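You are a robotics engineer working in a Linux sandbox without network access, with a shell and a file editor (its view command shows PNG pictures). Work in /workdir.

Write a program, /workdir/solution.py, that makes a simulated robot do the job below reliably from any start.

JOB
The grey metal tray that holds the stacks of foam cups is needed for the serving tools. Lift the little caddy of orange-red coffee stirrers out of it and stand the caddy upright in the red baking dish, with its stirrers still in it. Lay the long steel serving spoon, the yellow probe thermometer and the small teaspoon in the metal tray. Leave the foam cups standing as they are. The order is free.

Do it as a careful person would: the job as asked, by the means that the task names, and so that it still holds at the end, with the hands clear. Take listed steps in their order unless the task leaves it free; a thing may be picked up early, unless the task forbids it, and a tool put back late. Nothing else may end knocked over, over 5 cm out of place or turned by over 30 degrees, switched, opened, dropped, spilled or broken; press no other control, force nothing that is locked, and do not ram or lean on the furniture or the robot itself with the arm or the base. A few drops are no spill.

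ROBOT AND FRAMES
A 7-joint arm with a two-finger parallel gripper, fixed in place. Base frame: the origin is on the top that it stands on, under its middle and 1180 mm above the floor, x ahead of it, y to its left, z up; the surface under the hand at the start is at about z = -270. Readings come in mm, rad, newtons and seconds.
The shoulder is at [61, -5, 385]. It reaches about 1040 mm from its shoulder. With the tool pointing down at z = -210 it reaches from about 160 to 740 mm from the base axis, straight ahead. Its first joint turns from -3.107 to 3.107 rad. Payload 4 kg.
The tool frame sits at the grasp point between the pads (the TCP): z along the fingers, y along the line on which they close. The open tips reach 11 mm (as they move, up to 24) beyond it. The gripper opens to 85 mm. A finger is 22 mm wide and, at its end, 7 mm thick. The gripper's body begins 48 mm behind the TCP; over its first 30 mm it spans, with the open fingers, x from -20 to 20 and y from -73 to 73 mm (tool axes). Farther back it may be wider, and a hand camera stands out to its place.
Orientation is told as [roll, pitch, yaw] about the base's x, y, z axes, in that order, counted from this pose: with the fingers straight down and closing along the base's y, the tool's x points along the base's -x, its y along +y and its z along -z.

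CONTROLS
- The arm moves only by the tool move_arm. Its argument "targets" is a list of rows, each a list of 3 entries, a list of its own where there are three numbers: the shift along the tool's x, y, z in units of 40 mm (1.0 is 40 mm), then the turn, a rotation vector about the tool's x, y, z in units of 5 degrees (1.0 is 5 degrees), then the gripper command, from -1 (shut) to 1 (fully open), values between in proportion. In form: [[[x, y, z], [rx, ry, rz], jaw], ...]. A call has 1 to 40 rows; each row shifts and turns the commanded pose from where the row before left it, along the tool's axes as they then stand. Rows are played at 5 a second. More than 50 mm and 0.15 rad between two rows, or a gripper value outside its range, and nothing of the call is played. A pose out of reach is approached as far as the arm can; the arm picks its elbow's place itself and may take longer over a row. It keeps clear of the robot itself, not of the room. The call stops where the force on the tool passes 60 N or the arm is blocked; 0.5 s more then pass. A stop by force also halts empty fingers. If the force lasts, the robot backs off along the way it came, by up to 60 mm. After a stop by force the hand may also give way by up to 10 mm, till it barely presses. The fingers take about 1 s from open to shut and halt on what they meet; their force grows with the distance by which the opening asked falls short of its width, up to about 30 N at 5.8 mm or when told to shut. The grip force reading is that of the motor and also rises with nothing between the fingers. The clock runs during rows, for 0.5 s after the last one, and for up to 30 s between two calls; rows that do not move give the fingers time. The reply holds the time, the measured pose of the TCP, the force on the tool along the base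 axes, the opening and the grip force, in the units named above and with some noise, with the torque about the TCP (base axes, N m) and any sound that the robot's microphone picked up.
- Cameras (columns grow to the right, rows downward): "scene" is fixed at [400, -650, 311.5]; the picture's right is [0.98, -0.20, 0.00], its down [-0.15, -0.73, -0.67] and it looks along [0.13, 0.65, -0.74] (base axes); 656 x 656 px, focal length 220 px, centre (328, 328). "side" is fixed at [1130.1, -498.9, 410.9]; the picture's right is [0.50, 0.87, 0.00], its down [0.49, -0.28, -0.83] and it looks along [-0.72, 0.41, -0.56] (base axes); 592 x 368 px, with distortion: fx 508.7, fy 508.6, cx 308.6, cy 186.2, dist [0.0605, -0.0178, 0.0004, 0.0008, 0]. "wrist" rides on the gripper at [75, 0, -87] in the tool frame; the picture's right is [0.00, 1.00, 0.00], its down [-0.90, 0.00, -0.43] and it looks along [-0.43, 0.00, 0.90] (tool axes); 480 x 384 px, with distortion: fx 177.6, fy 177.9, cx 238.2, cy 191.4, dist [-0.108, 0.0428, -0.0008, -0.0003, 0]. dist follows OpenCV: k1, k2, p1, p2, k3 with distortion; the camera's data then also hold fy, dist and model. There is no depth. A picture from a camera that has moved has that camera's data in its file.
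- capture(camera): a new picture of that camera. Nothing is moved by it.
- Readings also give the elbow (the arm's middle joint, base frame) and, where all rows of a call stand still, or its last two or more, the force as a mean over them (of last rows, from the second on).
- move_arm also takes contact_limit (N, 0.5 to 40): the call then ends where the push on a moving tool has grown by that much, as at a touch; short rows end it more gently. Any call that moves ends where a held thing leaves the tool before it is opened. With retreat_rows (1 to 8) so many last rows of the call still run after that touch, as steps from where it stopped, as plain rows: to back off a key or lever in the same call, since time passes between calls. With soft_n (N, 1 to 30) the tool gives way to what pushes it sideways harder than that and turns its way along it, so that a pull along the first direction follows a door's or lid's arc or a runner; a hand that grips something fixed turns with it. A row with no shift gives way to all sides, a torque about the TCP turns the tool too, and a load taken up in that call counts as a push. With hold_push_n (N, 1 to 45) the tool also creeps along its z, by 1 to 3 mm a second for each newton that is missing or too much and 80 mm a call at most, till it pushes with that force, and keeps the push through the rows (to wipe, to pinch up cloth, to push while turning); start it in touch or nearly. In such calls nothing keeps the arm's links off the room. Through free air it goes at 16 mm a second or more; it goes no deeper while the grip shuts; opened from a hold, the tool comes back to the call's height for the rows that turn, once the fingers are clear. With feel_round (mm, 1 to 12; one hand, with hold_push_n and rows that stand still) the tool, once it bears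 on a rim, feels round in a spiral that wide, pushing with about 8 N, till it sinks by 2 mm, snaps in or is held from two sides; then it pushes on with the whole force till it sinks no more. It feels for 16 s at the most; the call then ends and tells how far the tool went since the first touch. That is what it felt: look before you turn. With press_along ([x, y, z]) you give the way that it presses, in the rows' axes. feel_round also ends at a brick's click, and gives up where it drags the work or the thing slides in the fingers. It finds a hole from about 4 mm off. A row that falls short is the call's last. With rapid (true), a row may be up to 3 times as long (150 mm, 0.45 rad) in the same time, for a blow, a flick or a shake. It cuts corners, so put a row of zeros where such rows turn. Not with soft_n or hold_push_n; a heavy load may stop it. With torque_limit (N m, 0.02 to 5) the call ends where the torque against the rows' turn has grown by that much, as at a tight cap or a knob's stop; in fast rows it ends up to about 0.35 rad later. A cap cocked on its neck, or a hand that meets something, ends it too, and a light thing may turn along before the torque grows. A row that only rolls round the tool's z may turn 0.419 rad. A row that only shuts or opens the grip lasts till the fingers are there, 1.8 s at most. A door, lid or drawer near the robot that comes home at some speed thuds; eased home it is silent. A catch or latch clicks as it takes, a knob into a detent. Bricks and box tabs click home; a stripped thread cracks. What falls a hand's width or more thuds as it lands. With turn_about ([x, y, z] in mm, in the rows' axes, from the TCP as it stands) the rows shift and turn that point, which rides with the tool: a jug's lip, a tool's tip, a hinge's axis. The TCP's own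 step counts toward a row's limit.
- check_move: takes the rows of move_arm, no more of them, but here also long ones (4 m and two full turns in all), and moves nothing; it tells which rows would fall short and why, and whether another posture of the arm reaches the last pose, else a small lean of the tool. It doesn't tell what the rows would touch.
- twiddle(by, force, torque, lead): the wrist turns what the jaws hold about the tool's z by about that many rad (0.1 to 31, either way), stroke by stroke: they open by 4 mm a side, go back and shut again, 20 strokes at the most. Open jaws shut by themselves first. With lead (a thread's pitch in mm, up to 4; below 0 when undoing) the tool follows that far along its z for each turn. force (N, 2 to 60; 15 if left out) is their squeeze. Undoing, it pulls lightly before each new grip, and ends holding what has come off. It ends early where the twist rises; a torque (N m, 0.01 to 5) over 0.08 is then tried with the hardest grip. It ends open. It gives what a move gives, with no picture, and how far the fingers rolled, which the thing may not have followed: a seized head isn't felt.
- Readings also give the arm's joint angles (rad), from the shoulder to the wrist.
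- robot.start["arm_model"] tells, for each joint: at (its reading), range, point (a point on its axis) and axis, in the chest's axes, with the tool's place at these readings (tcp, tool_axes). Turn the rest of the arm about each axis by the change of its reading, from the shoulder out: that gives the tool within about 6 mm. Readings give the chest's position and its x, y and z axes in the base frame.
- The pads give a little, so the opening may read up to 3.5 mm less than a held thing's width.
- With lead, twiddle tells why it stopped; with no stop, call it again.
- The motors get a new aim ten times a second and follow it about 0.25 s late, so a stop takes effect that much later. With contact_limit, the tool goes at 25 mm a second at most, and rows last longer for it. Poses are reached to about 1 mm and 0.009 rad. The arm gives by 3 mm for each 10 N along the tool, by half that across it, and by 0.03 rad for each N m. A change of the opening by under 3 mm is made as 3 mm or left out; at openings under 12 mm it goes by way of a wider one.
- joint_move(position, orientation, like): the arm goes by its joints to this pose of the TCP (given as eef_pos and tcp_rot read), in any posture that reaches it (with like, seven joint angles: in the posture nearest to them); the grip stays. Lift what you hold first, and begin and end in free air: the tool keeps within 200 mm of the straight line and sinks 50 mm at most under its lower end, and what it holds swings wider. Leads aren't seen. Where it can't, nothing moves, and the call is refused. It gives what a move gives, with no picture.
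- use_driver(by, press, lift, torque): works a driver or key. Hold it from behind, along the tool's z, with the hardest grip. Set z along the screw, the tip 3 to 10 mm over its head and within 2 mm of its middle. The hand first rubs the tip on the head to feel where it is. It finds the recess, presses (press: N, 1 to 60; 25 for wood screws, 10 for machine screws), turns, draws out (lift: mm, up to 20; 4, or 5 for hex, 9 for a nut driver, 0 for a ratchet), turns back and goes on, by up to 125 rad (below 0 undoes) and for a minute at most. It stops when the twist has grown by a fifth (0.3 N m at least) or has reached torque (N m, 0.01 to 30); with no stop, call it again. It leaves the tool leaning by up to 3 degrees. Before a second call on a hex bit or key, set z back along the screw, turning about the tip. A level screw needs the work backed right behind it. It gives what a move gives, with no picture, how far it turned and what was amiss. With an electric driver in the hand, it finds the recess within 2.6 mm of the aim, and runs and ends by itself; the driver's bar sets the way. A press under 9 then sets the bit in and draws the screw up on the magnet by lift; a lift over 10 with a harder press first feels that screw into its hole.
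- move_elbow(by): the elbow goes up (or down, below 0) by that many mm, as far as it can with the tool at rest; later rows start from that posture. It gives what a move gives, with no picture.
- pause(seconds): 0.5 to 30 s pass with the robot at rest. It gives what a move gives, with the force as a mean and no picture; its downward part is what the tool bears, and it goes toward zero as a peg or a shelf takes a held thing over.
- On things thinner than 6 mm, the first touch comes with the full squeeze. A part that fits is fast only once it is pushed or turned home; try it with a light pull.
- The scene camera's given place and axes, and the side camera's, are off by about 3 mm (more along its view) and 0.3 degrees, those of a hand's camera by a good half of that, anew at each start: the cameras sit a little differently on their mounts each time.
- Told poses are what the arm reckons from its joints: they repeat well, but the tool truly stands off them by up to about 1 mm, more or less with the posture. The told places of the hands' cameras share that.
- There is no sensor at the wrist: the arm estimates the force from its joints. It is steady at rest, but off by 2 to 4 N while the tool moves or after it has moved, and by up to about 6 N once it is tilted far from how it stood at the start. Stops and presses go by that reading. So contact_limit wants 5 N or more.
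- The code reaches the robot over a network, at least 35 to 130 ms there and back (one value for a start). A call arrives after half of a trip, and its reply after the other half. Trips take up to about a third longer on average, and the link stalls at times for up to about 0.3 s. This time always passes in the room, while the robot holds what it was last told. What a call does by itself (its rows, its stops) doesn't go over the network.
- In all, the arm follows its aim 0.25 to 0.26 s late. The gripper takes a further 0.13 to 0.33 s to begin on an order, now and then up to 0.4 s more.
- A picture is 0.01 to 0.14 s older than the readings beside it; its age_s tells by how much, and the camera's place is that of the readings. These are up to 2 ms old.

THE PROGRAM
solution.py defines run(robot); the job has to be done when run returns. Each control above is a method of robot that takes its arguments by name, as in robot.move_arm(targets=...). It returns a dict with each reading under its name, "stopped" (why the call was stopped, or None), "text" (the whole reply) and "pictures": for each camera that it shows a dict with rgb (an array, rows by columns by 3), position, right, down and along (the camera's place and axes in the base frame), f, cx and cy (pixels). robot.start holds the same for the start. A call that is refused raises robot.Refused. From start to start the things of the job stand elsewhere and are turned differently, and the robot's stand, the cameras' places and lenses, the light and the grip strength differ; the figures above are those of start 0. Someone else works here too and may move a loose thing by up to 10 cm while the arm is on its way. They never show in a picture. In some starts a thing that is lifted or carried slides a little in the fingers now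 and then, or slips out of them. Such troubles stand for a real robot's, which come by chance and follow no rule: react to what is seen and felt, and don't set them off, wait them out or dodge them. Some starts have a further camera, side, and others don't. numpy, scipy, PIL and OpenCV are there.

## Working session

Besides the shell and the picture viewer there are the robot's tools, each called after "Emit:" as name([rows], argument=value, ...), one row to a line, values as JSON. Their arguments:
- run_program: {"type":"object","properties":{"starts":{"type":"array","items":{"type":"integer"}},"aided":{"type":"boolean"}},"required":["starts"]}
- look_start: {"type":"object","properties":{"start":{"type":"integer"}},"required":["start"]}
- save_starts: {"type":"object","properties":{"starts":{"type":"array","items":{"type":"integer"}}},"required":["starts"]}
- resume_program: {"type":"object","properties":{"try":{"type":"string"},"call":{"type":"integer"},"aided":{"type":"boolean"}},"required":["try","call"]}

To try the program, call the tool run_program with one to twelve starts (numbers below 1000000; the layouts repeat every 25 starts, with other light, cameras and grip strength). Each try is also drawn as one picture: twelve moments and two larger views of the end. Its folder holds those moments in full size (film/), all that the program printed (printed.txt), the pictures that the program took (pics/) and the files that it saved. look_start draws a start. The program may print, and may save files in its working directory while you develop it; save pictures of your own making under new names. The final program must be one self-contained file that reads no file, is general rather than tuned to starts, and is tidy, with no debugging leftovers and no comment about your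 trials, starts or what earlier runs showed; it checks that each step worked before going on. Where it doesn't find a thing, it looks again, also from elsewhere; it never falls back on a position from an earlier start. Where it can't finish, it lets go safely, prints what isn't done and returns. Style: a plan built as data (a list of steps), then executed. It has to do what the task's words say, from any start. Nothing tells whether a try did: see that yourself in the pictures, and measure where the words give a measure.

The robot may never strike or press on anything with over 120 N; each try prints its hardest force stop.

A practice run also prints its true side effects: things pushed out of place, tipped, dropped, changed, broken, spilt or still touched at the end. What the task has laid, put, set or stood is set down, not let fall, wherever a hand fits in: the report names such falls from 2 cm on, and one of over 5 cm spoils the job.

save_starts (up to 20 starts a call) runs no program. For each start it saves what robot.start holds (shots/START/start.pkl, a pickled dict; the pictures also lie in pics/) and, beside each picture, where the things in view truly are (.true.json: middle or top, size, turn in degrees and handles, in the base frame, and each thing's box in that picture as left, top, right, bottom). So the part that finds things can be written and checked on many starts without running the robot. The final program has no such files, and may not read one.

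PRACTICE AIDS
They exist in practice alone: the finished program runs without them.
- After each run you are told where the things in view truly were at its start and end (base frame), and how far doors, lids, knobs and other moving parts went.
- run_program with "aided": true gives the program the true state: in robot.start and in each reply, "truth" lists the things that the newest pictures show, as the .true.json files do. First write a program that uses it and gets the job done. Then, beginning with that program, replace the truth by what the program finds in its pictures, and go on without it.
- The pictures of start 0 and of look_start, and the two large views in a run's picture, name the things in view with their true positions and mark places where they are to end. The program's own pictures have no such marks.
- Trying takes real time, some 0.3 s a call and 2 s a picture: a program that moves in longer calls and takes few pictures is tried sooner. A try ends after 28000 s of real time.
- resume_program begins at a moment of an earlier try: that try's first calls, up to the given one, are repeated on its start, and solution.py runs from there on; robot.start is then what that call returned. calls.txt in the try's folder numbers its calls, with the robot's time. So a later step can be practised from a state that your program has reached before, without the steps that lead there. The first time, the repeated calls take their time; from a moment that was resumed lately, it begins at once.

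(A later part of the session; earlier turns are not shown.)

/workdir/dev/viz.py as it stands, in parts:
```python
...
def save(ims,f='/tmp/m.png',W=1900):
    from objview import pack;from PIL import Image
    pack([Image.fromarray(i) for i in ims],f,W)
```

```bash
cd /workdir; cmp solution.py final_v3.py && echo same; wc -l solution.py; ls runs/041_start939; cat runs/041_start939/printed.txt; cat runs/041_start939/calls.txt | cut -c1-200; ls runs/041_start939/pics
```

```text
same
1496 solution.py
calls.txt
film
film.png
pics
printed.txt
solution.py
teaspoon: the teaspoon seems to have slid in the fingers
teaspoon: stopped in row 5: the held thing left the tool; the commanded pose is now the measured one
teaspoon: stopped in row 6: the held thing left the tool; the commanded pose is now the measured one
teaspoon: the teaspoon is not in sight
teaspoon: the teaspoon is not in sight
Not done: lay the teaspoon in the tray (the teaspoon is not in the metal tray)
1 0.1 s capture
2 2.7 s move_arm
3 2.8 s capture
4 5.0 s joint_move
5 7.1 s joint_move
6 9.3 s joint_move
7 9.4 s capture
8 11.5 s joint_move
9 13.7 s joint_move
10 15.8 s joint_move
11 15.9 s capture
12 19.2 s joint_move
13 20.5 s joint_move
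14 20.6 s capture
15 25.4 s joint_move
16 26.8 s joint_move
17 28.1 s joint_move
18 29.7 s joint_move
19 31.3 s joint_move
20 33.4 s joint_move
21 33.5 s capture
22 35.2 s joint_move
23 36.7 s joint_move
24 36.8 s capture
25 38.6 s joint_move
26 40.1 s joint_move
27 40.2 s capture
28 41.8 s joint_move
29 43.3 s joint_move
30 43.4 s capture
31 45.1 s joint_move
32 46.6 s joint_move
33 46.7 s capture
34 48.2 s joint_move
35 49.9 s joint_move
36 50.0 s capture
37 51.5 s joint_move
38 53.2 s joint_move
39 53.3 s capture
40 54.9 s joint_move
41 56.4 s joint_move
42 56.5 s capture
43 88.0 s joint_move
44 89.3 s joint_move
45 90.6 s joint_move
46 90.7 s capture
47 92.7 s move_arm
48 95.0 s joint_move
49 95.2 s capture
50 96.5 s move_arm
51 96.6 s capture
52 101.2 s move_arm
53 103.3 s move_arm
54 103.4 s capture
55 105.2 s move_arm
56 111.2 s joint_move
57 112.5 s joint_move
58 114.4 s joint_move
59 116.0 s joint_move
60 117.4 s joint_move
61 119.0 s joint_move
62 121.0 s joint_move
63 122.8 s joint_move
64 124.3 s joint_move
65 125.7 s joint_move
66 125.8 s capture
67 126.0 s capture
68 131.3 s move_arm
69 132.9 s move_arm
70 134.3 s move_arm
71 136.1 s move_arm
72 137.9 s joint_move
73 139.2 s joint_move
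74 139.3 s capture
75 139.9 s capture
76 140.0 s capture
77 142.6 s joint_move
78 144.4 s joint_move
79 146.2 s joint_move
80 148.0 s joint_move
81 148.1 s capture
82 153.1 s move_arm
83 154.8 s joint_move
84 156.0 s joint_move
85 156.1 s capture
86 158.3 s move_arm
87 161.6 s move_arm
88 162.6 s move_arm
89 164.6 s move_arm
90 164.7 s capture
91 166.6 s move_arm
92 166.7 s capture
93 173.7 s joint_move
94 175.2 s joint_move
95 176.8 s joint_move
96 178.3 s joint_move
97 179.8 s joint_move
98 181.8 s joint_move
99 183.5 s joint_move
100 184.7 s joint_move
101 185.9 s joint_move
102 187.5 s joint_move
103 189.4 s joint_move
104 191.3 s joint_move
105 192.8 s joint_move
106 194.1 s joint_move
107 195.4 s joint_move
108 195.5 s capture
109 195.7 s capture
110 200.2 s move_arm
111 201.8 s move_arm
112 203.2 s move_arm
113 204.6 s move_arm
114 207.2 s joint_move
115 209.1 s joint_move
116 209.2 s capture
117 212.9 s capture
118 213.1 s capture
119 216.0 s joint_move
120 217.4 s joint_move
121 219.1 s joint_move
122 220.9 s joint_move
123 221.0 s capture
124 224.2 s move_arm
125 226.3 s joint_move
126 227.9 s joint_move
127 228.0 s capture
128 229.9 s move_arm
129 233.8 s move_arm
130 235.0 s move_arm
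131 236.8 s move_arm
132 236.9 s capture
133 239.0 s move_arm
134 239.1 s capture
135 242.1 s joint_move
136 243.3 s joint_move
137 244.6 s joint_move
138 245.9 s joint_move
139 247.8 s joint_move
140 249.7 s joint_move
141 251.2 s joint_move
142 252.4 s joint_move
143 253.6 s joint_move
144 254.5 s joint_move
145 254.6 s capture
146 254.8 s capture
147 255.7 s capture
148 260.4 s move_arm
149 262.2 s move_arm
150 263.6 s move_arm
151 265.1 s move_arm
152 267.0 s joint_move
153 267.1 s capture
154 268.0 s capture
155 268.1 s capture
156 271.0 s joint_move
157 272.6 s joint_move
158 274.0 s joint_move
159 276.0 s joint_move
160 277.2 s joint_move
161 277.3 s capture
162 283.8 s move_arm
163 285.8 s joint_move
164 287.6 s joint_move
165 287.9 s capture
166 290.0 s move_arm
167 292.7 s move_arm
168 294.0 s move_arm
169 295.8 s move_arm
170 295.9 s capture
171 297.9 s move_arm
172 298.0 s capture
173 299.6 s joint_move
174 300.5 s joint_move
175 302.8 s move_arm
176 304.4 s move_arm
177 305.8 s move_arm
178 307.0 s move_arm
179 309.5 s joint_move
180 311.1 s joint_move
181 311.2 s capture
182 316.6 s joint_move
183 318.5 s joint_move
184 320.5 s joint_move
185 320.6 s capture
186 327.3 s joint_move
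187 329.3 s joint_move
188 331.4 s joint_move
189 331.5 s capture
190 340.0 s move_arm
191 341.9 s joint_move
192 343.6 s joint_move
193 345.4 s joint_move
194 345.5 s capture
195 347.6 s move_arm
196 350.5 s move_arm
197 351.5 s move_arm
198 353.3 s move_arm
199 353.4 s capture
200 354.9 s move_arm
201 356.7 s move_arm
202 358.1 s move_arm
203 359.3 s move_arm
204 361.7 s joint_move
205 361.8 s capture
206 367.8 s move_arm
207 369.4 s joint_move
208 370.9 s joint_move
209 371.0 s capture
210 373.3 s move_arm
211 376.0 s move_arm
212 377.0 s move_arm
213 379.0 s move_arm
214 379.1 s capture
215 380.9 s move_arm
216 382.7 s move_arm
217 384.1 s move_arm
218 385.3 s move_arm
219 387.1 s joint_move
220 388.5 s joint_move
221 388.6 s capture
222 393.6 s joint_move
223 395.7 s joint_move
224 397.6 s joint_move
225 397.7 s capture
226 404.9 s joint_move
227 406.8 s joint_move
228 408.3 s joint_move
229 409.8 s joint_move
230 411.4 s joint_move
231 412.7 s joint_move
232 414.2 s joint_move
233 414.3 s capture
234 416.1 s joint_move
235 417.5 s joint_move
236 417.6 s capture
237 419.3 s joint_move
238 420.8 s joint_move
239 420.9 s capture
240 422.7 s joint_move
241 424.1 s joint_move
242 424.2 s capture
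243 425.8 s joint_move
244 427.3 s joint_move
245 427.4 s capture
246 429.2 s joint_move
247 430.5 s joint_move
248 430.6 s capture
249 432.5 s joint_move
250 434.3 s joint_move
251 434.4 s capture
252 436.2 s joint_move
253 437.9 s joint_move
254 438.0 s capture
255 445.5 s joint_move
256 447.2 s joint_move
257 448.7 s joint_move
258 450.3 s joint_move
259 451.8 s joint_move
260 453.4 s joint_move
261 455.3 s joint_move
262 457.2 s joint_move
263 457.3 s capture
264 464.2 s joint_move
265 464.3 s capture
266 481.0 s joint_move
267 481.1 s capture
268 487.1 s joint_move
269 488.8 s joint_move
270 488.9 s capture
271 501.8 s joint_move
272 504.0 s joint_move
273 506.0 s joint_move
274 506.2 s capture
275 511.4 s joint_move
276 513.2 s joint_move
277 513.3 s capture
278 520.1 s joint_move
279 521.7 s joint_move
280 523.5 s joint_move
281 525.6 s joint_move
282 527.1 s joint_move
283 528.6 s joint_move
284 530.2 s joint_move
285 532.0 s joint_move
286 532.2 s capture
287 534.1 s joint_move
288 535.8 s joint_move
289 535.9 s capture
290 538.9 s joint_move
291 541.5 s joint_move
292 541.6 s capture
293 543.4 s joint_move
294 544.7 s joint_move
295 544.8 s capture
296 546.3 s joint_move
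297 547.8 s joint_move
298 547.9 s capture
299 550.2 s joint_move
300 551.7 s joint_move
301 551.8 s capture
302 553.8 s joint_move
303 555.5 s joint_move
304 555.6 s capture
305 557.2 s joint_move
306 558.3 s joint_move
307 558.5 s capture
308 566.1 s joint_move
309 568.0 s joint_move
310 569.9 s joint_move
311 571.7 s joint_move
312 573.3 s joint_move
313 573.4 s capture
314 578.9 s joint_move
315 579.0 s capture
316 584.4 s joint_move
317 584.5 s capture
318 589.3 s joint_move
319 590.5 s joint_move
320 592.5 s joint_move
321 592.6 s capture
322 604.3 s joint_move
323 606.1 s joint_move
324 608.3 s joint_move
325 608.4 s capture
326 614.1 s joint_move
327 615.9 s joint_move
328 616.0 s capture
329 621.9 s joint_move
330 623.8 s joint_move
331 623.9 s capture
332 634.0 s joint_move
333 635.5 s joint_move
334 637.3 s joint_move
335 639.1 s joint_move
336 639.2 s capture
337 644.0 s joint_move
338 645.7 s joint_move
339 645.8 s capture
340 651.7 s joint_move
341 653.2 s joint_move
342 653.3 s capture
343 658.4 s joint_move
344 660.3 s joint_move
345 660.4 s capture
346 662.5 s joint_move
347 664.0 s joint_move
348 664.2 s capture
349 666.3 s joint_move
350 667.9 s joint_move
351 668.0 s capture
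352 670.3 s joint_move
353 673.2 s joint_move
354 673.4 s capture
355 675.1 s joint_move
356 676.6 s joint_move
357 678.2 s joint_move
358 678.3 s capture
359 680.1 s joint_move
360 681.7 s joint_move
361 681.8 s capture
362 683.8 s joint_move
363 685.8 s joint_move
364 685.9 s capture
365 688.3 s joint_move
366 690.6 s joint_move
367 690.7 s capture
368 699.3 s joint_move
369 701.3 s joint_move
370 703.3 s joint_move
371 704.5 s joint_move
372 705.8 s joint_move
373 707.3 s joint_move
374 708.6 s joint_move
375 708.7 s capture
376 713.4 s joint_move
377 715.3 s joint_move
378 717.1 s joint_move
379 717.2 s capture
380 727.9 s joint_move
381 729.7 s joint_move
382 731.6 s joint_move
383 731.7 s capture
384 736.8 s joint_move
385 738.6 s joint_move
386 740.4 s joint_move
387 740.5 s capture
388 752.3 s joint_move
389 754.1 s joint_move
390 755.8 s joint_move
391 755.9 s capture
392 760.3 s joint_move
393 762.1 s joint_move
394 764.1 s joint_move
395 764.3 s capture
396 770.8 s joint_move
397 772.9 s joint_move
398 774.7 s joint_move
399 774.8 s capture
400 781.2 s joint_move
401 782.8 s joint_move
402 784.3 s joint_move
403 785.7 s joint_move
404 785.8 s capture
405 786.4 s capture
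406 786.6 s capture
407 790.7 s joint_move
408 792.5 s joint_move
409 794.1 s joint_move
410 795.7 s joint_move
411 796.9 s joint_move
412 798.0 s joint_move
413 799.3 s joint_move
414 800.9 s joint_move
415 802.9 s joint_move
416 805.0 s joint_move
417 806.5 s joint_move
418 807.8 s joint_move
419 808.7 s joint_move
420 808.8 s capture
421 812.3 s capture
422 812.4 s capture
423 814.4 s joint_move
424 815.4 s joint_move
425 815.5 s capture
426 816.2 s capture
427 816.4 s capture
428 820.1 s joint_move
429 821.3 s joint_move
430 822.5 s joint_move
431 824.0 s joint_move
432 825.8 s joint_move
433 827.7 s joint_move
434 829.2 s joint_move
435 830.8 s joint_move
436 830.9 s capture
437 835.6 s joint_move
438 838.2 s joint_move
439 840.2 s joint_move
440 840.4 s capture
441 846.7 s joint_move
442 848.8 s joint_move
443 848.9 s capture
444 854.6 s joint_move
445 856.1 s joint_move
446 858.0 s joint_move
447 859.4 s joint_move
448 860.6 s joint_move
449 861.9 s joint_move
450 863.2 s joint_move
451 863.3 s capture
452 865.7 s joint_move
453 865.8 s capture
454 867.4 s joint_move
455 868.7 s joint_move
456 868.8 s capture
457 870.5 s joint_move
458 872.0 s joint_move
459 872.2 s capture
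460 873.8 s joint_move
461 875.4 s joint_move
462 875.5 s capture
463 877.3 s joint_move
464 878.6 s joint_move
465 878.8 s capture
466 880.5 s joint_move
467 882.2 s joint_move
468 882.3 s capture
469 884.1 s joint_move
470 885.7 s joint_move
471 885.9 s capture
472 894.2 s joint_move
473 895.9 s joint_move
474 897.4 s joint_move
475 898.8 s joint_move
476 900.9 s joint_move
477 902.4 s joint_move
478 902.5 s capture
479 908.6 s joint_move
480 908.7 s capture
481 914.8 s joint_move
482 917.4 s joint_move
483 917.6 s capture
484 930.0 s joint_move
485 932.5 s joint_move
486 932.6 s capture
487 936.7 s joint_move
488 938.9 s joint_move
489 939.0 s capture
490 952.0 s joint_move
491 953.8 s joint_move
492 953.9 s capture
493 958.3 s joint_move
494 960.4 s joint_move
495 960.5 s capture
496 968.2 s joint_move
497 969.9 s joint_move
498 971.6 s joint_move
499 973.2 s joint_move
500 975.0 s joint_move
501 977.0 s joint_move
502 979.0 s joint_move
503 981.3 s joint_move
504 983.7 s joint_move
505 984.5 s joint_move
506 984.7 s capture
507 986.5 s joint_move
508 988.0 s joint_move
509 988.1 s capture
510 991.0 s joint_move
511 993.5 s joint_move
512 993.7 s capture
513 995.5 s joint_move
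514 996.8 s joint_move
515 996.9 s capture
516 998.6 s joint_move
517 1000.0 s joint_move
518 1000.2 s capture
519 1001.8 s joint_move
520 1003.3 s joint_move
521 1003.4 s capture
522 1005.3 s joint_move
523 1007.0 s joint_move
524 1007.1 s capture
525 1009.5 s joint_move
526 1010.8 s joint_move
527 1010.9 s capture
528 1020.3 s joint_move
529 1022.4 s joint_move
530 1024.3 s joint_move
531 1026.0 s joint_move
532 1027.7 s joint_move
533 1027.8 s capture
534 1032.1 s joint_move
535 1032.2 s capture
536 1038.0 s joint_move
537 1038.1 s capture
538 1044.0 s joint_move
539 1045.3 s joint_move
540 1046.7 s joint_move
541 1046.9 s capture
542 1058.5 s joint_move
543 1060.2 s joint_move
544 1061.6 s joint_move
545 1061.7 s capture
546 1067.0 s joint_move
547 1068.5 s joint_move
548 1068.6 s capture
549 1074.1 s joint_move
550 1074.2 s capture
551 1086.2 s joint_move
552 1088.1 s joint_move
553 1089.6 s joint_move
554 1091.4 s joint_move
555 1091.5 s capture
556 1097.1 s joint_move
557 1097.2 s capture
558 1102.8 s joint_move
559 1104.7 s joint_move
560 1104.8 s capture
561 1111.4 s joint_move
562 1111.5 s capture
563 1113.6 s joint_move
564 1115.2 s joint_move
565 1115.2 s capture
566 1117.4 s joint_move
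567 1118.9 s joint_move
568 1119.1 s capture
569 1121.5 s joint_move
570 1124.5 s joint_move
571 1124.6 s capture
572 1126.4 s joint_move
573 1127.9 s joint_move
574 1129.5 s joint_move
575 1129.6 s capture
576 1131.3 s joint_move
577 1132.9 s joint_move
578 1133.0 s capture
579 1135.0 s joint_move
580 1137.0 s joint_move
581 1137.1 s capture
582 1139.5 s joint_move
583 1141.8 s joint_move
584 1141.9 s capture
585 1149.0 s joint_move
586 1150.2 s joint_move
587 1152.2 s joint_move
588 1153.4 s joint_move
589 1154.7 s joint_move
590 1156.1 s joint_move
591 1157.3 s joint_move
592 1157.4 s capture
593 1163.7 s joint_move
594 1165.5 s joint_move
595 1167.3 s joint_move
596 1167.5 s capture
597 1180.2 s joint_move
598 1182.1 s joint_move
599 1183.9 s joint_move
600 1184.0 s capture
601 1188.3 s joint_move
602 1190.1 s joint_move
603 1190.2 s capture
604 1200.8 s joint_move
605 1202.7 s joint_move
606 1202.8 s capture
607 1207.4 s joint_move
608 1209.4 s joint_move
609 1211.4 s joint_move
610 1211.5 s capture
611 1217.1 s move_arm
612 1218.8 s joint_move
613 1220.6 s joint_move
614 1222.6 s joint_move
615 1222.8 s capture
000_scene.json
000_scene.png
000_side.json
000_side.png
000_wrist.json
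000_wrist.png
001_scene.json
001_scene.png
003_wrist.json
003_wrist.png
008_wrist.json
008_wrist.png
013_wrist.json
013_wrist.png
017_wrist.json
017_wrist.png
026_wrist.json
026_wrist.png
030_wrist.json
030_wrist.png
033_wrist.json
033_wrist.png
037_wrist.json
037_wrist.png
040_wrist.json
040_wrist.png
044_wrist.json
044_wrist.png
047_wrist.json
047_wrist.png
051_wrist.json
051_wrist.png
056_wrist.json
056_wrist.png
060_wrist.json
060_wrist.png
062_wrist.json
062_wrist.png
066_wrist.json
066_wrist.png
081_wrist.json
081_wrist.png
082_scene.json
082_scene.png
090_wrist.json
090_wrist.png
091_wrist.json
091_wrist.png
093_scene.json
093_scene.png
099_wrist.json
099_wrist.png
104_wrist.json
104_wrist.png
110_wrist.json
110_wrist.png
112_wrist.json
112_wrist.png
131_wrist.json
131_wrist.png
132_scene.json
132_scene.png
140_wrist.json
140_wrist.png
141_wrist.json
141_wrist.png
142_scene.json
142_scene.png
147_wrist.json
147_wrist.png
152_wrist.json
152_wrist.png
157_wrist.json
157_wrist.png
160_wrist.json
160_wrist.png
172_wrist.json
172_wrist.png
173_scene.json
173_scene.png
174_wrist.json
174_wrist.png
180_wrist.json
180_wrist.png
181_wrist.json
181_wrist.png
182_scene.json
182_scene.png
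188_wrist.json
188_wrist.png
193_wrist.json
193_wrist.png
198_wrist.json
198_wrist.png
200_wrist.json
200_wrist.png
210_wrist.json
210_wrist.png
215_wrist.json
215_wrist.png
219_wrist.json
219_wrist.png
225_wrist.json
225_wrist.png
230_wrist.json
230_wrist.png
237_wrist.json
237_wrist.png
241_wrist.json
241_wrist.png
247_wrist.json
247_wrist.png
254_wrist.json
254_wrist.png
259_wrist.json
259_wrist.png
267_wrist.json
267_wrist.png
270_wrist.json
270_wrist.png
274_wrist.json
274_wrist.png
277_wrist.json
277_wrist.png
280_wrist.json
280_wrist.png
283_wrist.json
283_wrist.png
286_wrist.json
286_wrist.png
289_wrist.json
289_wrist.png
299_wrist.json
299_wrist.png
301_wrist.json
301_wrist.png
304_wrist.json
304_wrist.png
307_wrist.json
307_wrist.png
311_wrist.json
311_wrist.png
315_wrist.json
315_wrist.png
324_wrist.json
324_wrist.png
327_wrist.json
327_wrist.png
331_wrist.json
331_wrist.png
334_wrist.json
334_wrist.png
337_wrist.json
337_wrist.png
340_wrist.json
340_wrist.png
343_wrist.json
343_wrist.png
346_wrist.json
346_wrist.png
353_wrist.json
353_wrist.png
355_wrist.json
355_wrist.png
357_wrist.json
357_wrist.png
361_wrist.json
361_wrist.png
366_wrist.json
366_wrist.png
369_wrist.json
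369_wrist.png
372_wrist.json
372_wrist.png
378_wrist.json
378_wrist.png
381_wrist.json
381_wrist.png
384_wrist.json
384_wrist.png
387_wrist.json
387_wrist.png
390_wrist.json
390_wrist.png
393_wrist.json
393_wrist.png
397_wrist.json
397_wrist.png
401_wrist.json
401_wrist.png
404_wrist.json
404_wrist.png
407_wrist.json
407_wrist.png
410_wrist.json
410_wrist.png
418_wrist.json
418_wrist.png
423_wrist.json
423_wrist.png
427_wrist.json
427_wrist.png
431_wrist.json
431_wrist.png
436_wrist.json
436_wrist.png
440_wrist.json
440_wrist.png
444_wrist.json
444_wrist.png
449_wrist.json
449_wrist.png
450_wrist.json
450_wrist.png
451_scene.json
451_scene.png
465_wrist.json
465_wrist.png
466_wrist.json
466_wrist.png
467_scene.json
467_scene.png
470_wrist.json
470_wrist.png
471_wrist.json
471_wrist.png
472_scene.json
472_scene.png
481_wrist.json
481_wrist.png
485_wrist.json
485_wrist.png
488_wrist.json
488_wrist.png
497_wrist.json
497_wrist.png
499_wrist.json
499_wrist.png
502_wrist.json
502_wrist.png
505_wrist.json
505_wrist.png
508_wrist.json
508_wrist.png
511_wrist.json
511_wrist.png
514_wrist.json
514_wrist.png
517_wrist.json
517_wrist.png
524_wrist.json
524_wrist.png
527_wrist.json
527_wrist.png
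530_wrist.json
530_wrist.png
533_wrist.json
533_wrist.png
536_wrist.json
536_wrist.png
539_wrist.json
539_wrist.png
543_wrist.json
543_wrist.png
554_wrist.json
554_wrist.png
557_wrist.json
557_wrist.png
560_wrist.json
560_wrist.png
563_wrist.json
563_wrist.png
566_wrist.json
566_wrist.png
569_wrist.json
569_wrist.png
572_wrist.json
572_wrist.png
576_wrist.json
576_wrist.png
582_wrist.json
582_wrist.png
584_wrist.json
584_wrist.png
586_wrist.json
586_wrist.png
590_wrist.json
590_wrist.png
594_wrist.json
594_wrist.png
598_wrist.json
598_wrist.png
600_wrist.json
600_wrist.png
605_wrist.json
605_wrist.png
607_wrist.json
607_wrist.png
610_wrist.json
610_wrist.png
612_wrist.json
612_wrist.png
615_wrist.json
615_wrist.png
618_wrist.json
618_wrist.png
622_wrist.json
622_wrist.png
626_wrist.json
626_wrist.png
629_wrist.json
629_wrist.png
632_wrist.json
632_wrist.png
635_wrist.json
635_wrist.png
643_wrist.json
643_wrist.png
647_wrist.json
647_wrist.png
652_wrist.json
652_wrist.png
655_wrist.json
655_wrist.png
658_wrist.json
658_wrist.png
662_wrist.json
662_wrist.png
667_wrist.json
667_wrist.png
```

```bash
cd /workdir; cat dev/f_job.py
```

```text
# ---------------------------------------------------------------- the job

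class Job:
    ATTEMPTS, REPEATS, REGRIPS = 12, 5, 2     # for each thing, with one and the same trouble, and after a slide
    SURVEY_HEIGHT, LOOK_HEIGHT = 510., 280.   # of the hand's camera over the counter
    SWEEPS = ((30, 0, SURVEY_HEIGHT), (170, 115, 400.), (-110, 60, 400.))   # across, along and over the counter

    def __init__(self, robot):
        self.arm, self.scene = Arm(robot), Scene()
        self.hold = None          # how the hand holds a thing, while it does
        self.source = None        # the pose at which it took that thing
        self.sights = []          # the close looks that last showed a thing
        self.doubted = {}         # where things were when a glance from close by last missed them
        self.slides = Counter()   # how often each thing was put back after a slide

    # -- moving

    def balls(self):
        return self.hold.balls if self.hold else hand_balls(round(self.arm.asked))

    def go(self, goal):
        """Take the hand, and what it holds, to a pose by a clear way."""
        blocks = hazards(self.scene, self.hold and self.hold.thing)
        self.arm.travel(plan_route(self.scene, self.arm.pose, goal, self.balls(), blocks, 3 if self.hold else 0.3))

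    def rise(self, by):
        self.arm.move(self.arm.pose + 12 * UP, 4)
        self.arm.move(self.arm.pose + (by - 12) * UP, 15)

    # -- looking

    def look(self, camera="wrist"):
        return self.arm.look(camera, self.balls())

    def view_of(self, target, height, used=()):
        """A list with a picture of a spot, or without one where the hand cannot go for it."""
        pose = plan_look(self.scene, self.arm.pose, target, height, self.balls(), [view.place for view in used])
        if pose is None:
            return []
        try:
            self.go(pose)
        except NoWay:
            return []
        return [self.look()]

    def find_counter(self):
        """From high up, find the dish, and by it the counter's height and frame."""
        arm, scene = self.arm, self.scene
        views, high = [self.look("scene")], arm.pose
        high[2] = max(high[2], min(high[2] + 220, 510))
        arm.move(high, 30)
        for heading in np.linspace(high[3], bearing(high), 3):
            arm.travel([np.r_[high[:3], heading, 0, 0]])
            views.append(self.look())
        scene.find_level(views, high)
        for turn in (0, 0.5, -0.5, -1.1, 0, 1.1):
            aim = scene.places.get(DISH, high)
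            way = np.clip(bearing(aim) + turn, -2, 2)
            out = np.clip(np.hypot(*(aim[:2] - SHOULDER[:2])) - 75, 300, 500)
            arm.travel([np.r_[SHOULDER[:2] + out * unit(way), high[2], way, 0, 0]])
            views.append(self.look())
            if scene.find_level(views, high):
                scene.find_counter(views)
                arm.open_air = scene.level + 410
                return views
        raise Trouble(f"the {DISH.name} is not in sight")

    def sweep(self, across, shift, height):
        """Pictures from above, in a row along the part of the counter that the arm can reach."""
        scene = self.scene
        spots = [compose(scene.middle, (across, shift + along, 0)) for along in range(-920, 921, 230)]
        spots = [spot for spot in spots if 240 < np.hypot(*(spot[:2] - SHOULDER[:2])) < 1000
                 and abs(wrap(bearing(spot) - bearing(scene.places[DISH]))) < 1.6 and abs(bearing(spot)) < 1.9]
        if spots and np.hypot(*(spots[0] - self.arm.pose[:3])[:2]) > np.hypot(*(spots[-1] - self.arm.pose[:3])[:2]):
            spots.reverse()
        return [view for spot in spots for view in self.view_of(spot, height)]

    def survey(self):
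        """Find all things. The tray is believed at once only if the caddy is seen in it."""
        scene = self.scene
        views = self.find_counter()
        for row in self.SWEEPS:
            views += self.sweep(*row)
            scene.settle_level(views)
            scene.find_counter(views)
            scene.find_joints(views[1:])
            scene.places, scene.certain = {DISH: scene.places[DISH]}, set()
            if scene.search(TRAY, views) > TRAY.sure:
                scene.search_loose(views[1:], {})
                if CADDY in scene.places and scene.container_of(CADDY) is TRAY:
                    return
        if TRAY not in scene.certain:
            raise NotFound(f"the {TRAY.name} is not in sight")

    def inspect(self, thing):
        """Whether close looks show a thing at or near its supposed place. More looks that agree may be fainter."""
        scene, views = self.scene, []
        for higher, needed, hopeless in ((0, 1, 0), (0, 0.9, 0.4), (110, 0.8, 0.5), (-50, 0.7, 0.6), (0, 0.7, 1)):
            aim = scene.places[thing]
            views += self.view_of(aim, self.LOOK_HEIGHT + higher + 130 * (thing is TRAY), views)
            clearness = scene.update(thing, views[-2:]) / thing.sure
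            if clearness > needed and np.hypot(*(scene.places[thing] - aim)[:2]) < 35:
                scene.certain.add(thing)
                self.sights = views[-2:]
                return True
            if clearness < hopeless:
                break
        scene.certain.discard(thing)
        return False

    def locate(self, thing):
        """Find a thing in fresh pictures: near where it was, or else anywhere on the counter."""
        scene = self.scene
        if thing in scene.places and self.inspect(thing):
            return
        for row in self.SWEEPS:
            views, empty = self.sweep(*row), []
            for _ in range(3):
                if thing.floor:
                    scene.search(thing, views, empty)
                else:
                    scene.search_loose(views, {thing: empty})
                if thing not in scene.places:
                    break
                empty.append(scene.places[thing])
                if self.inspect(thing):
                    return
        raise NotFound(f"the {thing.name} is not in sight")

    def glance(self, thing):
        """Whether a thing is still in its place, as seen from where the hand is. A full look overrules a glance."""
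        place = self.scene.places[thing]
        if thing in self.doubted and thing.apart(place, self.doubted[thing]) < 10:
            return True
        if self.scene.still_there(thing, [self.look()] + ([self.look("scene")] if thing.floor else [])):
            return True
        self.doubted[thing] = place
        return False

    def contents_moved(self, container):
        """Whether what already lies in a container is seen elsewhere than it was."""
        others = [thing for thing in self.scene.contents(container) if thing is not self.hold.thing]
        return bool(others) and self.scene.moves_seen(others, [self.look()])

    # -- handling

    def check_grip(self, rolled=False):
        """See that the fingers hold their thing; with rolled, it may have rolled onto a thinner side."""
        width = self.hold.grip.width
        if not (1 if rolled else 0.8 * width - 3) < self.arm.opening < 1.1 * width + 5:
            raise Trouble(f"the fingers do not hold the {self.hold.thing.name}")

    def pick_up(self, hold):
        arm, scene, thing, grip = self.arm, self.scene, hold.thing, hold.grip
        pose = hand_at(scene.places[thing], scene.foot(thing), hold.inner)
        above = pose + (thing.blocks[:, 7].max() + 18 - grip.tips) * UP
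        roomy = room_above(scene, above[None], hand_balls(FULL_OPEN), scene.obstacles(thing))[0] > 3
        arm.set_opening(FULL_OPEN if roomy else grip.opening)   # open fingers hide less of the thing
        self.go(above)
        if not self.glance(thing):
            raise Trouble(f"the {thing.name} does not show where it was")
        arm.set_opening(grip.opening)
        if thing in UTENSILS:
            touch = pose - (pose[2] - scene.foot(thing) - tip_drop(pose, grip.opening)) * UP
            if not arm.feel_down(touch - 20 * UP, touch[2] + 3) or arm.pose[2] > touch[2] + scene.doubt:
                raise Trouble(f"the fingers did not come down beside the {thing.name}")
            pose[2] += scene.touched(arm.pose[2] - touch[2])
            arm.move(pose, 4)
        else:
            pose[2] += scene.sighted(thing, self.sights + [self.look()])
            if arm.feel_down(pose, pose[2] + 3) and not arm.is_at(pose):
                raise Trouble(f"the fingers did not come down beside the {thing.name}")
        arm.set_opening(0)
        self.hold, self.source = hold, pose
        self.lift()

    def lift(self):
        """Lift what the fingers hold. A utensil that slides or tips in them is to be taken anew."""
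        thing, fingers = self.hold.thing, hand_balls(self.hold.grip.width)
        self.check_grip()
        taken = self.arm.look("wrist", fingers)
        self.arm.follow(self.source + 40 * UP, 8)
        self.check_grip()
        if thing in UTENSILS and self.slides[thing] < self.REGRIPS:
            if self.scene.likeness(thing, taken, self.arm.look("wrist", fingers)) < 0.5:
                self.slides[thing] += 1
                raise Trouble(f"the {thing.name} seems to have slid in the fingers")

    def put_in(self, container, pose):
        above = (container.rim + 22 - container.floor[2]) * UP
        for _ in range(3):
            self.go(pose + above)
            self.check_grip(rolled=self.hold.thing in UTENSILS)
            if not self.glance(container):
                self.locate(container)
            elif not self.contents_moved(container):
                self.arm.feel_down(pose - 16 * UP, pose[2] + 5)
                if self.arm.pose[2] < pose[2] + 18:
                    return self.open_hand()
                self.arm.follow(pose + above, 8)
                self.locate(container)
            plan = plan_transfer(self.scene, [(0., self.hold)], container)
            if plan is None:
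                break
            pose = plan[1]
        raise Trouble(f"there is no sure place for the {self.hold.thing.name} in the {container.name}")

    def open_hand(self):
        hold, self.hold = self.hold, None
        self.scene.places[hold.thing] = hold.place(self.arm.pose)
        self.arm.set_opening(hold.release)
        self.rise(hold.thing.blocks[:, 7].max() + 25 - hold.grip.tips)

    def pull_nearer(self, thing):
        hook, end, moved = plan_pull(self.scene, thing)
        self.arm.set_opening(0)
        self.go(hook + 45 * UP)
        if not self.arm.feel_down(hook, hook[2] + 3) or self.arm.is_at(hook):
            self.arm.move(end, 5, contact_limit=12)
            self.scene.places[thing] = moved
            self.arm.move(self.arm.pose + 8 * (hook - end) / np.linalg.norm(hook - end), 4)
        self.rise(50)

    def let_go(self):
        """Leave the hand empty and off the counter; a thing that is still held goes back where it was."""
        if self.hold and self.arm.opening > 1:
            try:
                if self.arm.pose[2] > self.source[2] + 5:
                    self.go(self.source + 25 * UP)
            except Trouble as trouble:
                print(f"setting the {self.hold.thing.name} down here: {trouble}")
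            self.arm.feel_down(np.r_[self.arm.pose[:2], self.source[2] - 16, self.arm.pose[3:]], self.source[2] + 5)
        if self.hold:
            self.open_hand()
        elif self.arm.pose[2] < self.scene.level + 70:
            self.rise(50)

    def is_in(self, thing, container):
        self.locate(thing)
        if self.scene.container_of(thing) is container and not self.glance(container):
            self.locate(container)
        return self.scene.container_of(thing) is container

    def carry(self, thing, container):
        scene = self.scene
        plan = plan_transfer(scene, holds_of(scene, thing, scene.places[thing]), container)
        if plan:
            self.pick_up(plan[0])
            self.put_in(container, plan[1])
        elif thing in UTENSILS and len(goals_in(scene, thing, container)[0]):
            self.pull_nearer(thing)
        else:
            raise Trouble(f"the hand has no room to bring the {thing.name} into the {container.name}")

    def transfer(self, thing, container):
        """Bring a thing into a container, and see that it is there. A trouble that repeats calls for a look round."""
        troubles = Counter()
        for attempts_left in range(self.ATTEMPTS, -1, -1):
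            try:
                if self.is_in(thing, container):
                    return
                if attempts_left:
                    self.carry(thing, container)
            except Trouble as trouble:
                print(f"{thing.name}: {trouble}")
                self.let_go()
                troubles[str(trouble)] += 1
                if isinstance(trouble, NotFound) or troubles[str(trouble)] >= self.REPEATS:
                    break
                if troubles[str(trouble)] == 2:
                    self.scene.moves_seen(list(self.scene.places), self.sweep(*self.SWEEPS[0]))
        raise Trouble(f"the {thing.name} is not in the {container.name}")

    def withdraw(self):
        self.arm.set_opening(FULL_OPEN)
        self.view_of(self.scene.places[DISH], self.SURVEY_HEIGHT)


TRANSFERS = [
    ("stand the stirrer caddy in the baking dish", Job.transfer, (CADDY, DISH)),
    ("lay the serving spoon in the tray", Job.transfer, (SERVING_SPOON, TRAY)),
    ("lay the thermometer in the tray", Job.transfer, (THERMOMETER, TRAY)),
    ("lay the teaspoon in the tray", Job.transfer, (TEASPOON, TRAY)),
]

PLAN = [
    ("find the things on the counter", Job.survey, ()),
    *TRANSFERS,
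    *TRANSFERS,   # a second round sees that all still holds, and mends what does not
    ("take the hand clear", Job.withdraw, ()),
]


def run(robot):
    job, undone = Job(robot), {what: "not begun" for what, _, _ in PLAN}
    for what, step, arguments in PLAN:
        try:
            step(job, *arguments)
            undone.pop(what, None)
        except Trouble as trouble:
            undone[what] = trouble
            if step is Job.survey:
                break
    print("\n".join(f"Not done: {what} ({why})" for what, why in undone.items()) or "The job is done.")
```

```bash
cd /workdir; rm -f /tmp/m.png; python3 - <<'E'
from PIL import Image, ImageDraw
names=[188,193,198,200,210,215,219,225,230,237,241,247,254,259,267,270]
W=Image.new('RGB',(480*4,384*4))
for i,n in enumerate(names):
    im=Image.open(f'runs/041_start939/pics/{n:03d}_wrist.png').convert('RGB')
    ImageDraw.Draw(im).text((5,5),str(n),fill=(255,0,0))
    W.paste(im,(480*(i%4),384*(i//4)))
W.save('/tmp/m.png')
E
cat dev/e_robot.py
```

```text
# ---------------------------------------------------------------- the robot

class Arm:
    """The robot's controls in terms of poses."""

    def __init__(self, robot):
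        self.robot, self.reading = robot, robot.start
        self.asked = FULL_OPEN      # the opening that the fingers are told to have
        self.open_air = -np.inf     # the height from which nothing stands near the hand

    @property
    def opening(self):
        return float(self.reading["opening"])

    @property
    def pose(self):
        axes = Rotation.from_euler("xyz", self.reading["tcp_rot"]).as_matrix() * [-1, -1, 1]
        angles = Rotation.from_matrix(axes).as_euler("ZYX") * [1, -1, 1]
        joints = self.reading["joint angles"]
        return untwisted(np.r_[self.reading["eef_pos"], angles], joints[4] + joints[6])

    def row(self, shift=(0., 0., 0.), turn=(0., 0., 0.)):
        return [[float(mm) / 40 for mm in shift], [float(np.degrees(rad)) / 5 for rad in turn],
                2 * self.asked / FULL_OPEN - 1]

    def rows(self, start, end, step):
        poses = between(start, end, step, min(0.003 * step + 0.02, 0.13))
        axes = tool_axes(poses)
        shifts = np.einsum("nji,nj->ni", axes[:-1], np.diff(poses[:, :3], axis=0))
        turns = Rotation.from_matrix(axes[:-1].transpose(0, 2, 1) @ axes[1:]).as_rotvec()
        return [self.row(shift, turn) for shift, turn in zip(shifts, turns)]

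    def play(self, rows, **limits):
        """Play rows; returns why they were stopped, if they were."""
        for first in range(0, len(rows), 40):
            self.reading = self.robot.move_arm(targets=rows[first:first + 40], **limits)
            if self.reading["stopped"]:
                return self.reading["stopped"]
        return None

    def move(self, pose, step, **limits):
        """Go straight to a pose, by so many mm a row."""
        return self.play(self.rows(self.pose, pose, step) + [self.row()], **limits)

    def is_at(self, pose, within=5.):
        miss = self.pose - pose
        return np.linalg.norm(miss[:3]) < within and np.abs(wrap(miss[3:])).max() < within / 100

    def follow(self, pose, step):
        """Go straight to a pose, and see that the hand is there."""
        for _ in range(2):
            stopped = self.move(pose, step)
            if stopped or self.is_at(pose, 2.5):
                break
        if stopped or not self.is_at(pose):
            raise Trouble(stopped or "the arm fell short of a pose")

    def hop(self, pose):
        """Go to a pose close by through the joints, which keeps the arm in its planned posture.

        From another posture that would swing the hand about, so low down it then goes straight instead.
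        """
        joints = posture(pose[None])[1][0]
        if pose[2] < self.open_air and sway(self.reading["joint angles"], joints) > 10:
            return self.move(pose, 20)
        angles = Rotation.from_matrix(tool_axes(pose) * [-1, 1, -1]).as_euler("xyz")
        try:
            self.reading = self.robot.joint_move(position=pose[:3].tolist(), orientation=angles.tolist(),
                                                 like=joints.tolist())
        except self.robot.Refused:
            return self.move(pose, 20)
        return self.reading["stopped"]

    def travel(self, path):
        """Go through waypoints in free air."""
        for goal in path:
            for pose in [] if self.is_at(goal, 2) else hops(self.pose, goal):
                stopped = self.hop(pose)
                if stopped:
                    raise Trouble(stopped)
        if not self.is_at(path[-1], 2.5):
            self.follow(path[-1], 10)

    def feel_down(self, pose, expected):
        """Go gently down to a pose till the hand touches. A touch above the expected height is tried twice."""
        touched = self.move(pose, 4, contact_limit=6)
        for _ in range(3):
            height = self.pose[2]
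            if not touched or height < expected:
                break
            touched = self.move(pose, 2, contact_limit=6)
            if height - self.pose[2] < 3:
                break
        return bool(touched)

    def set_opening(self, opening):
        self.asked = opening
        self.play([self.row()] * 3)

    def look(self, camera, balls):
        """A new picture, without what the balls on the tool hide."""
        return View(self.robot.capture(camera=camera)["pictures"][camera], carried(self.pose[None], balls)[0])
```

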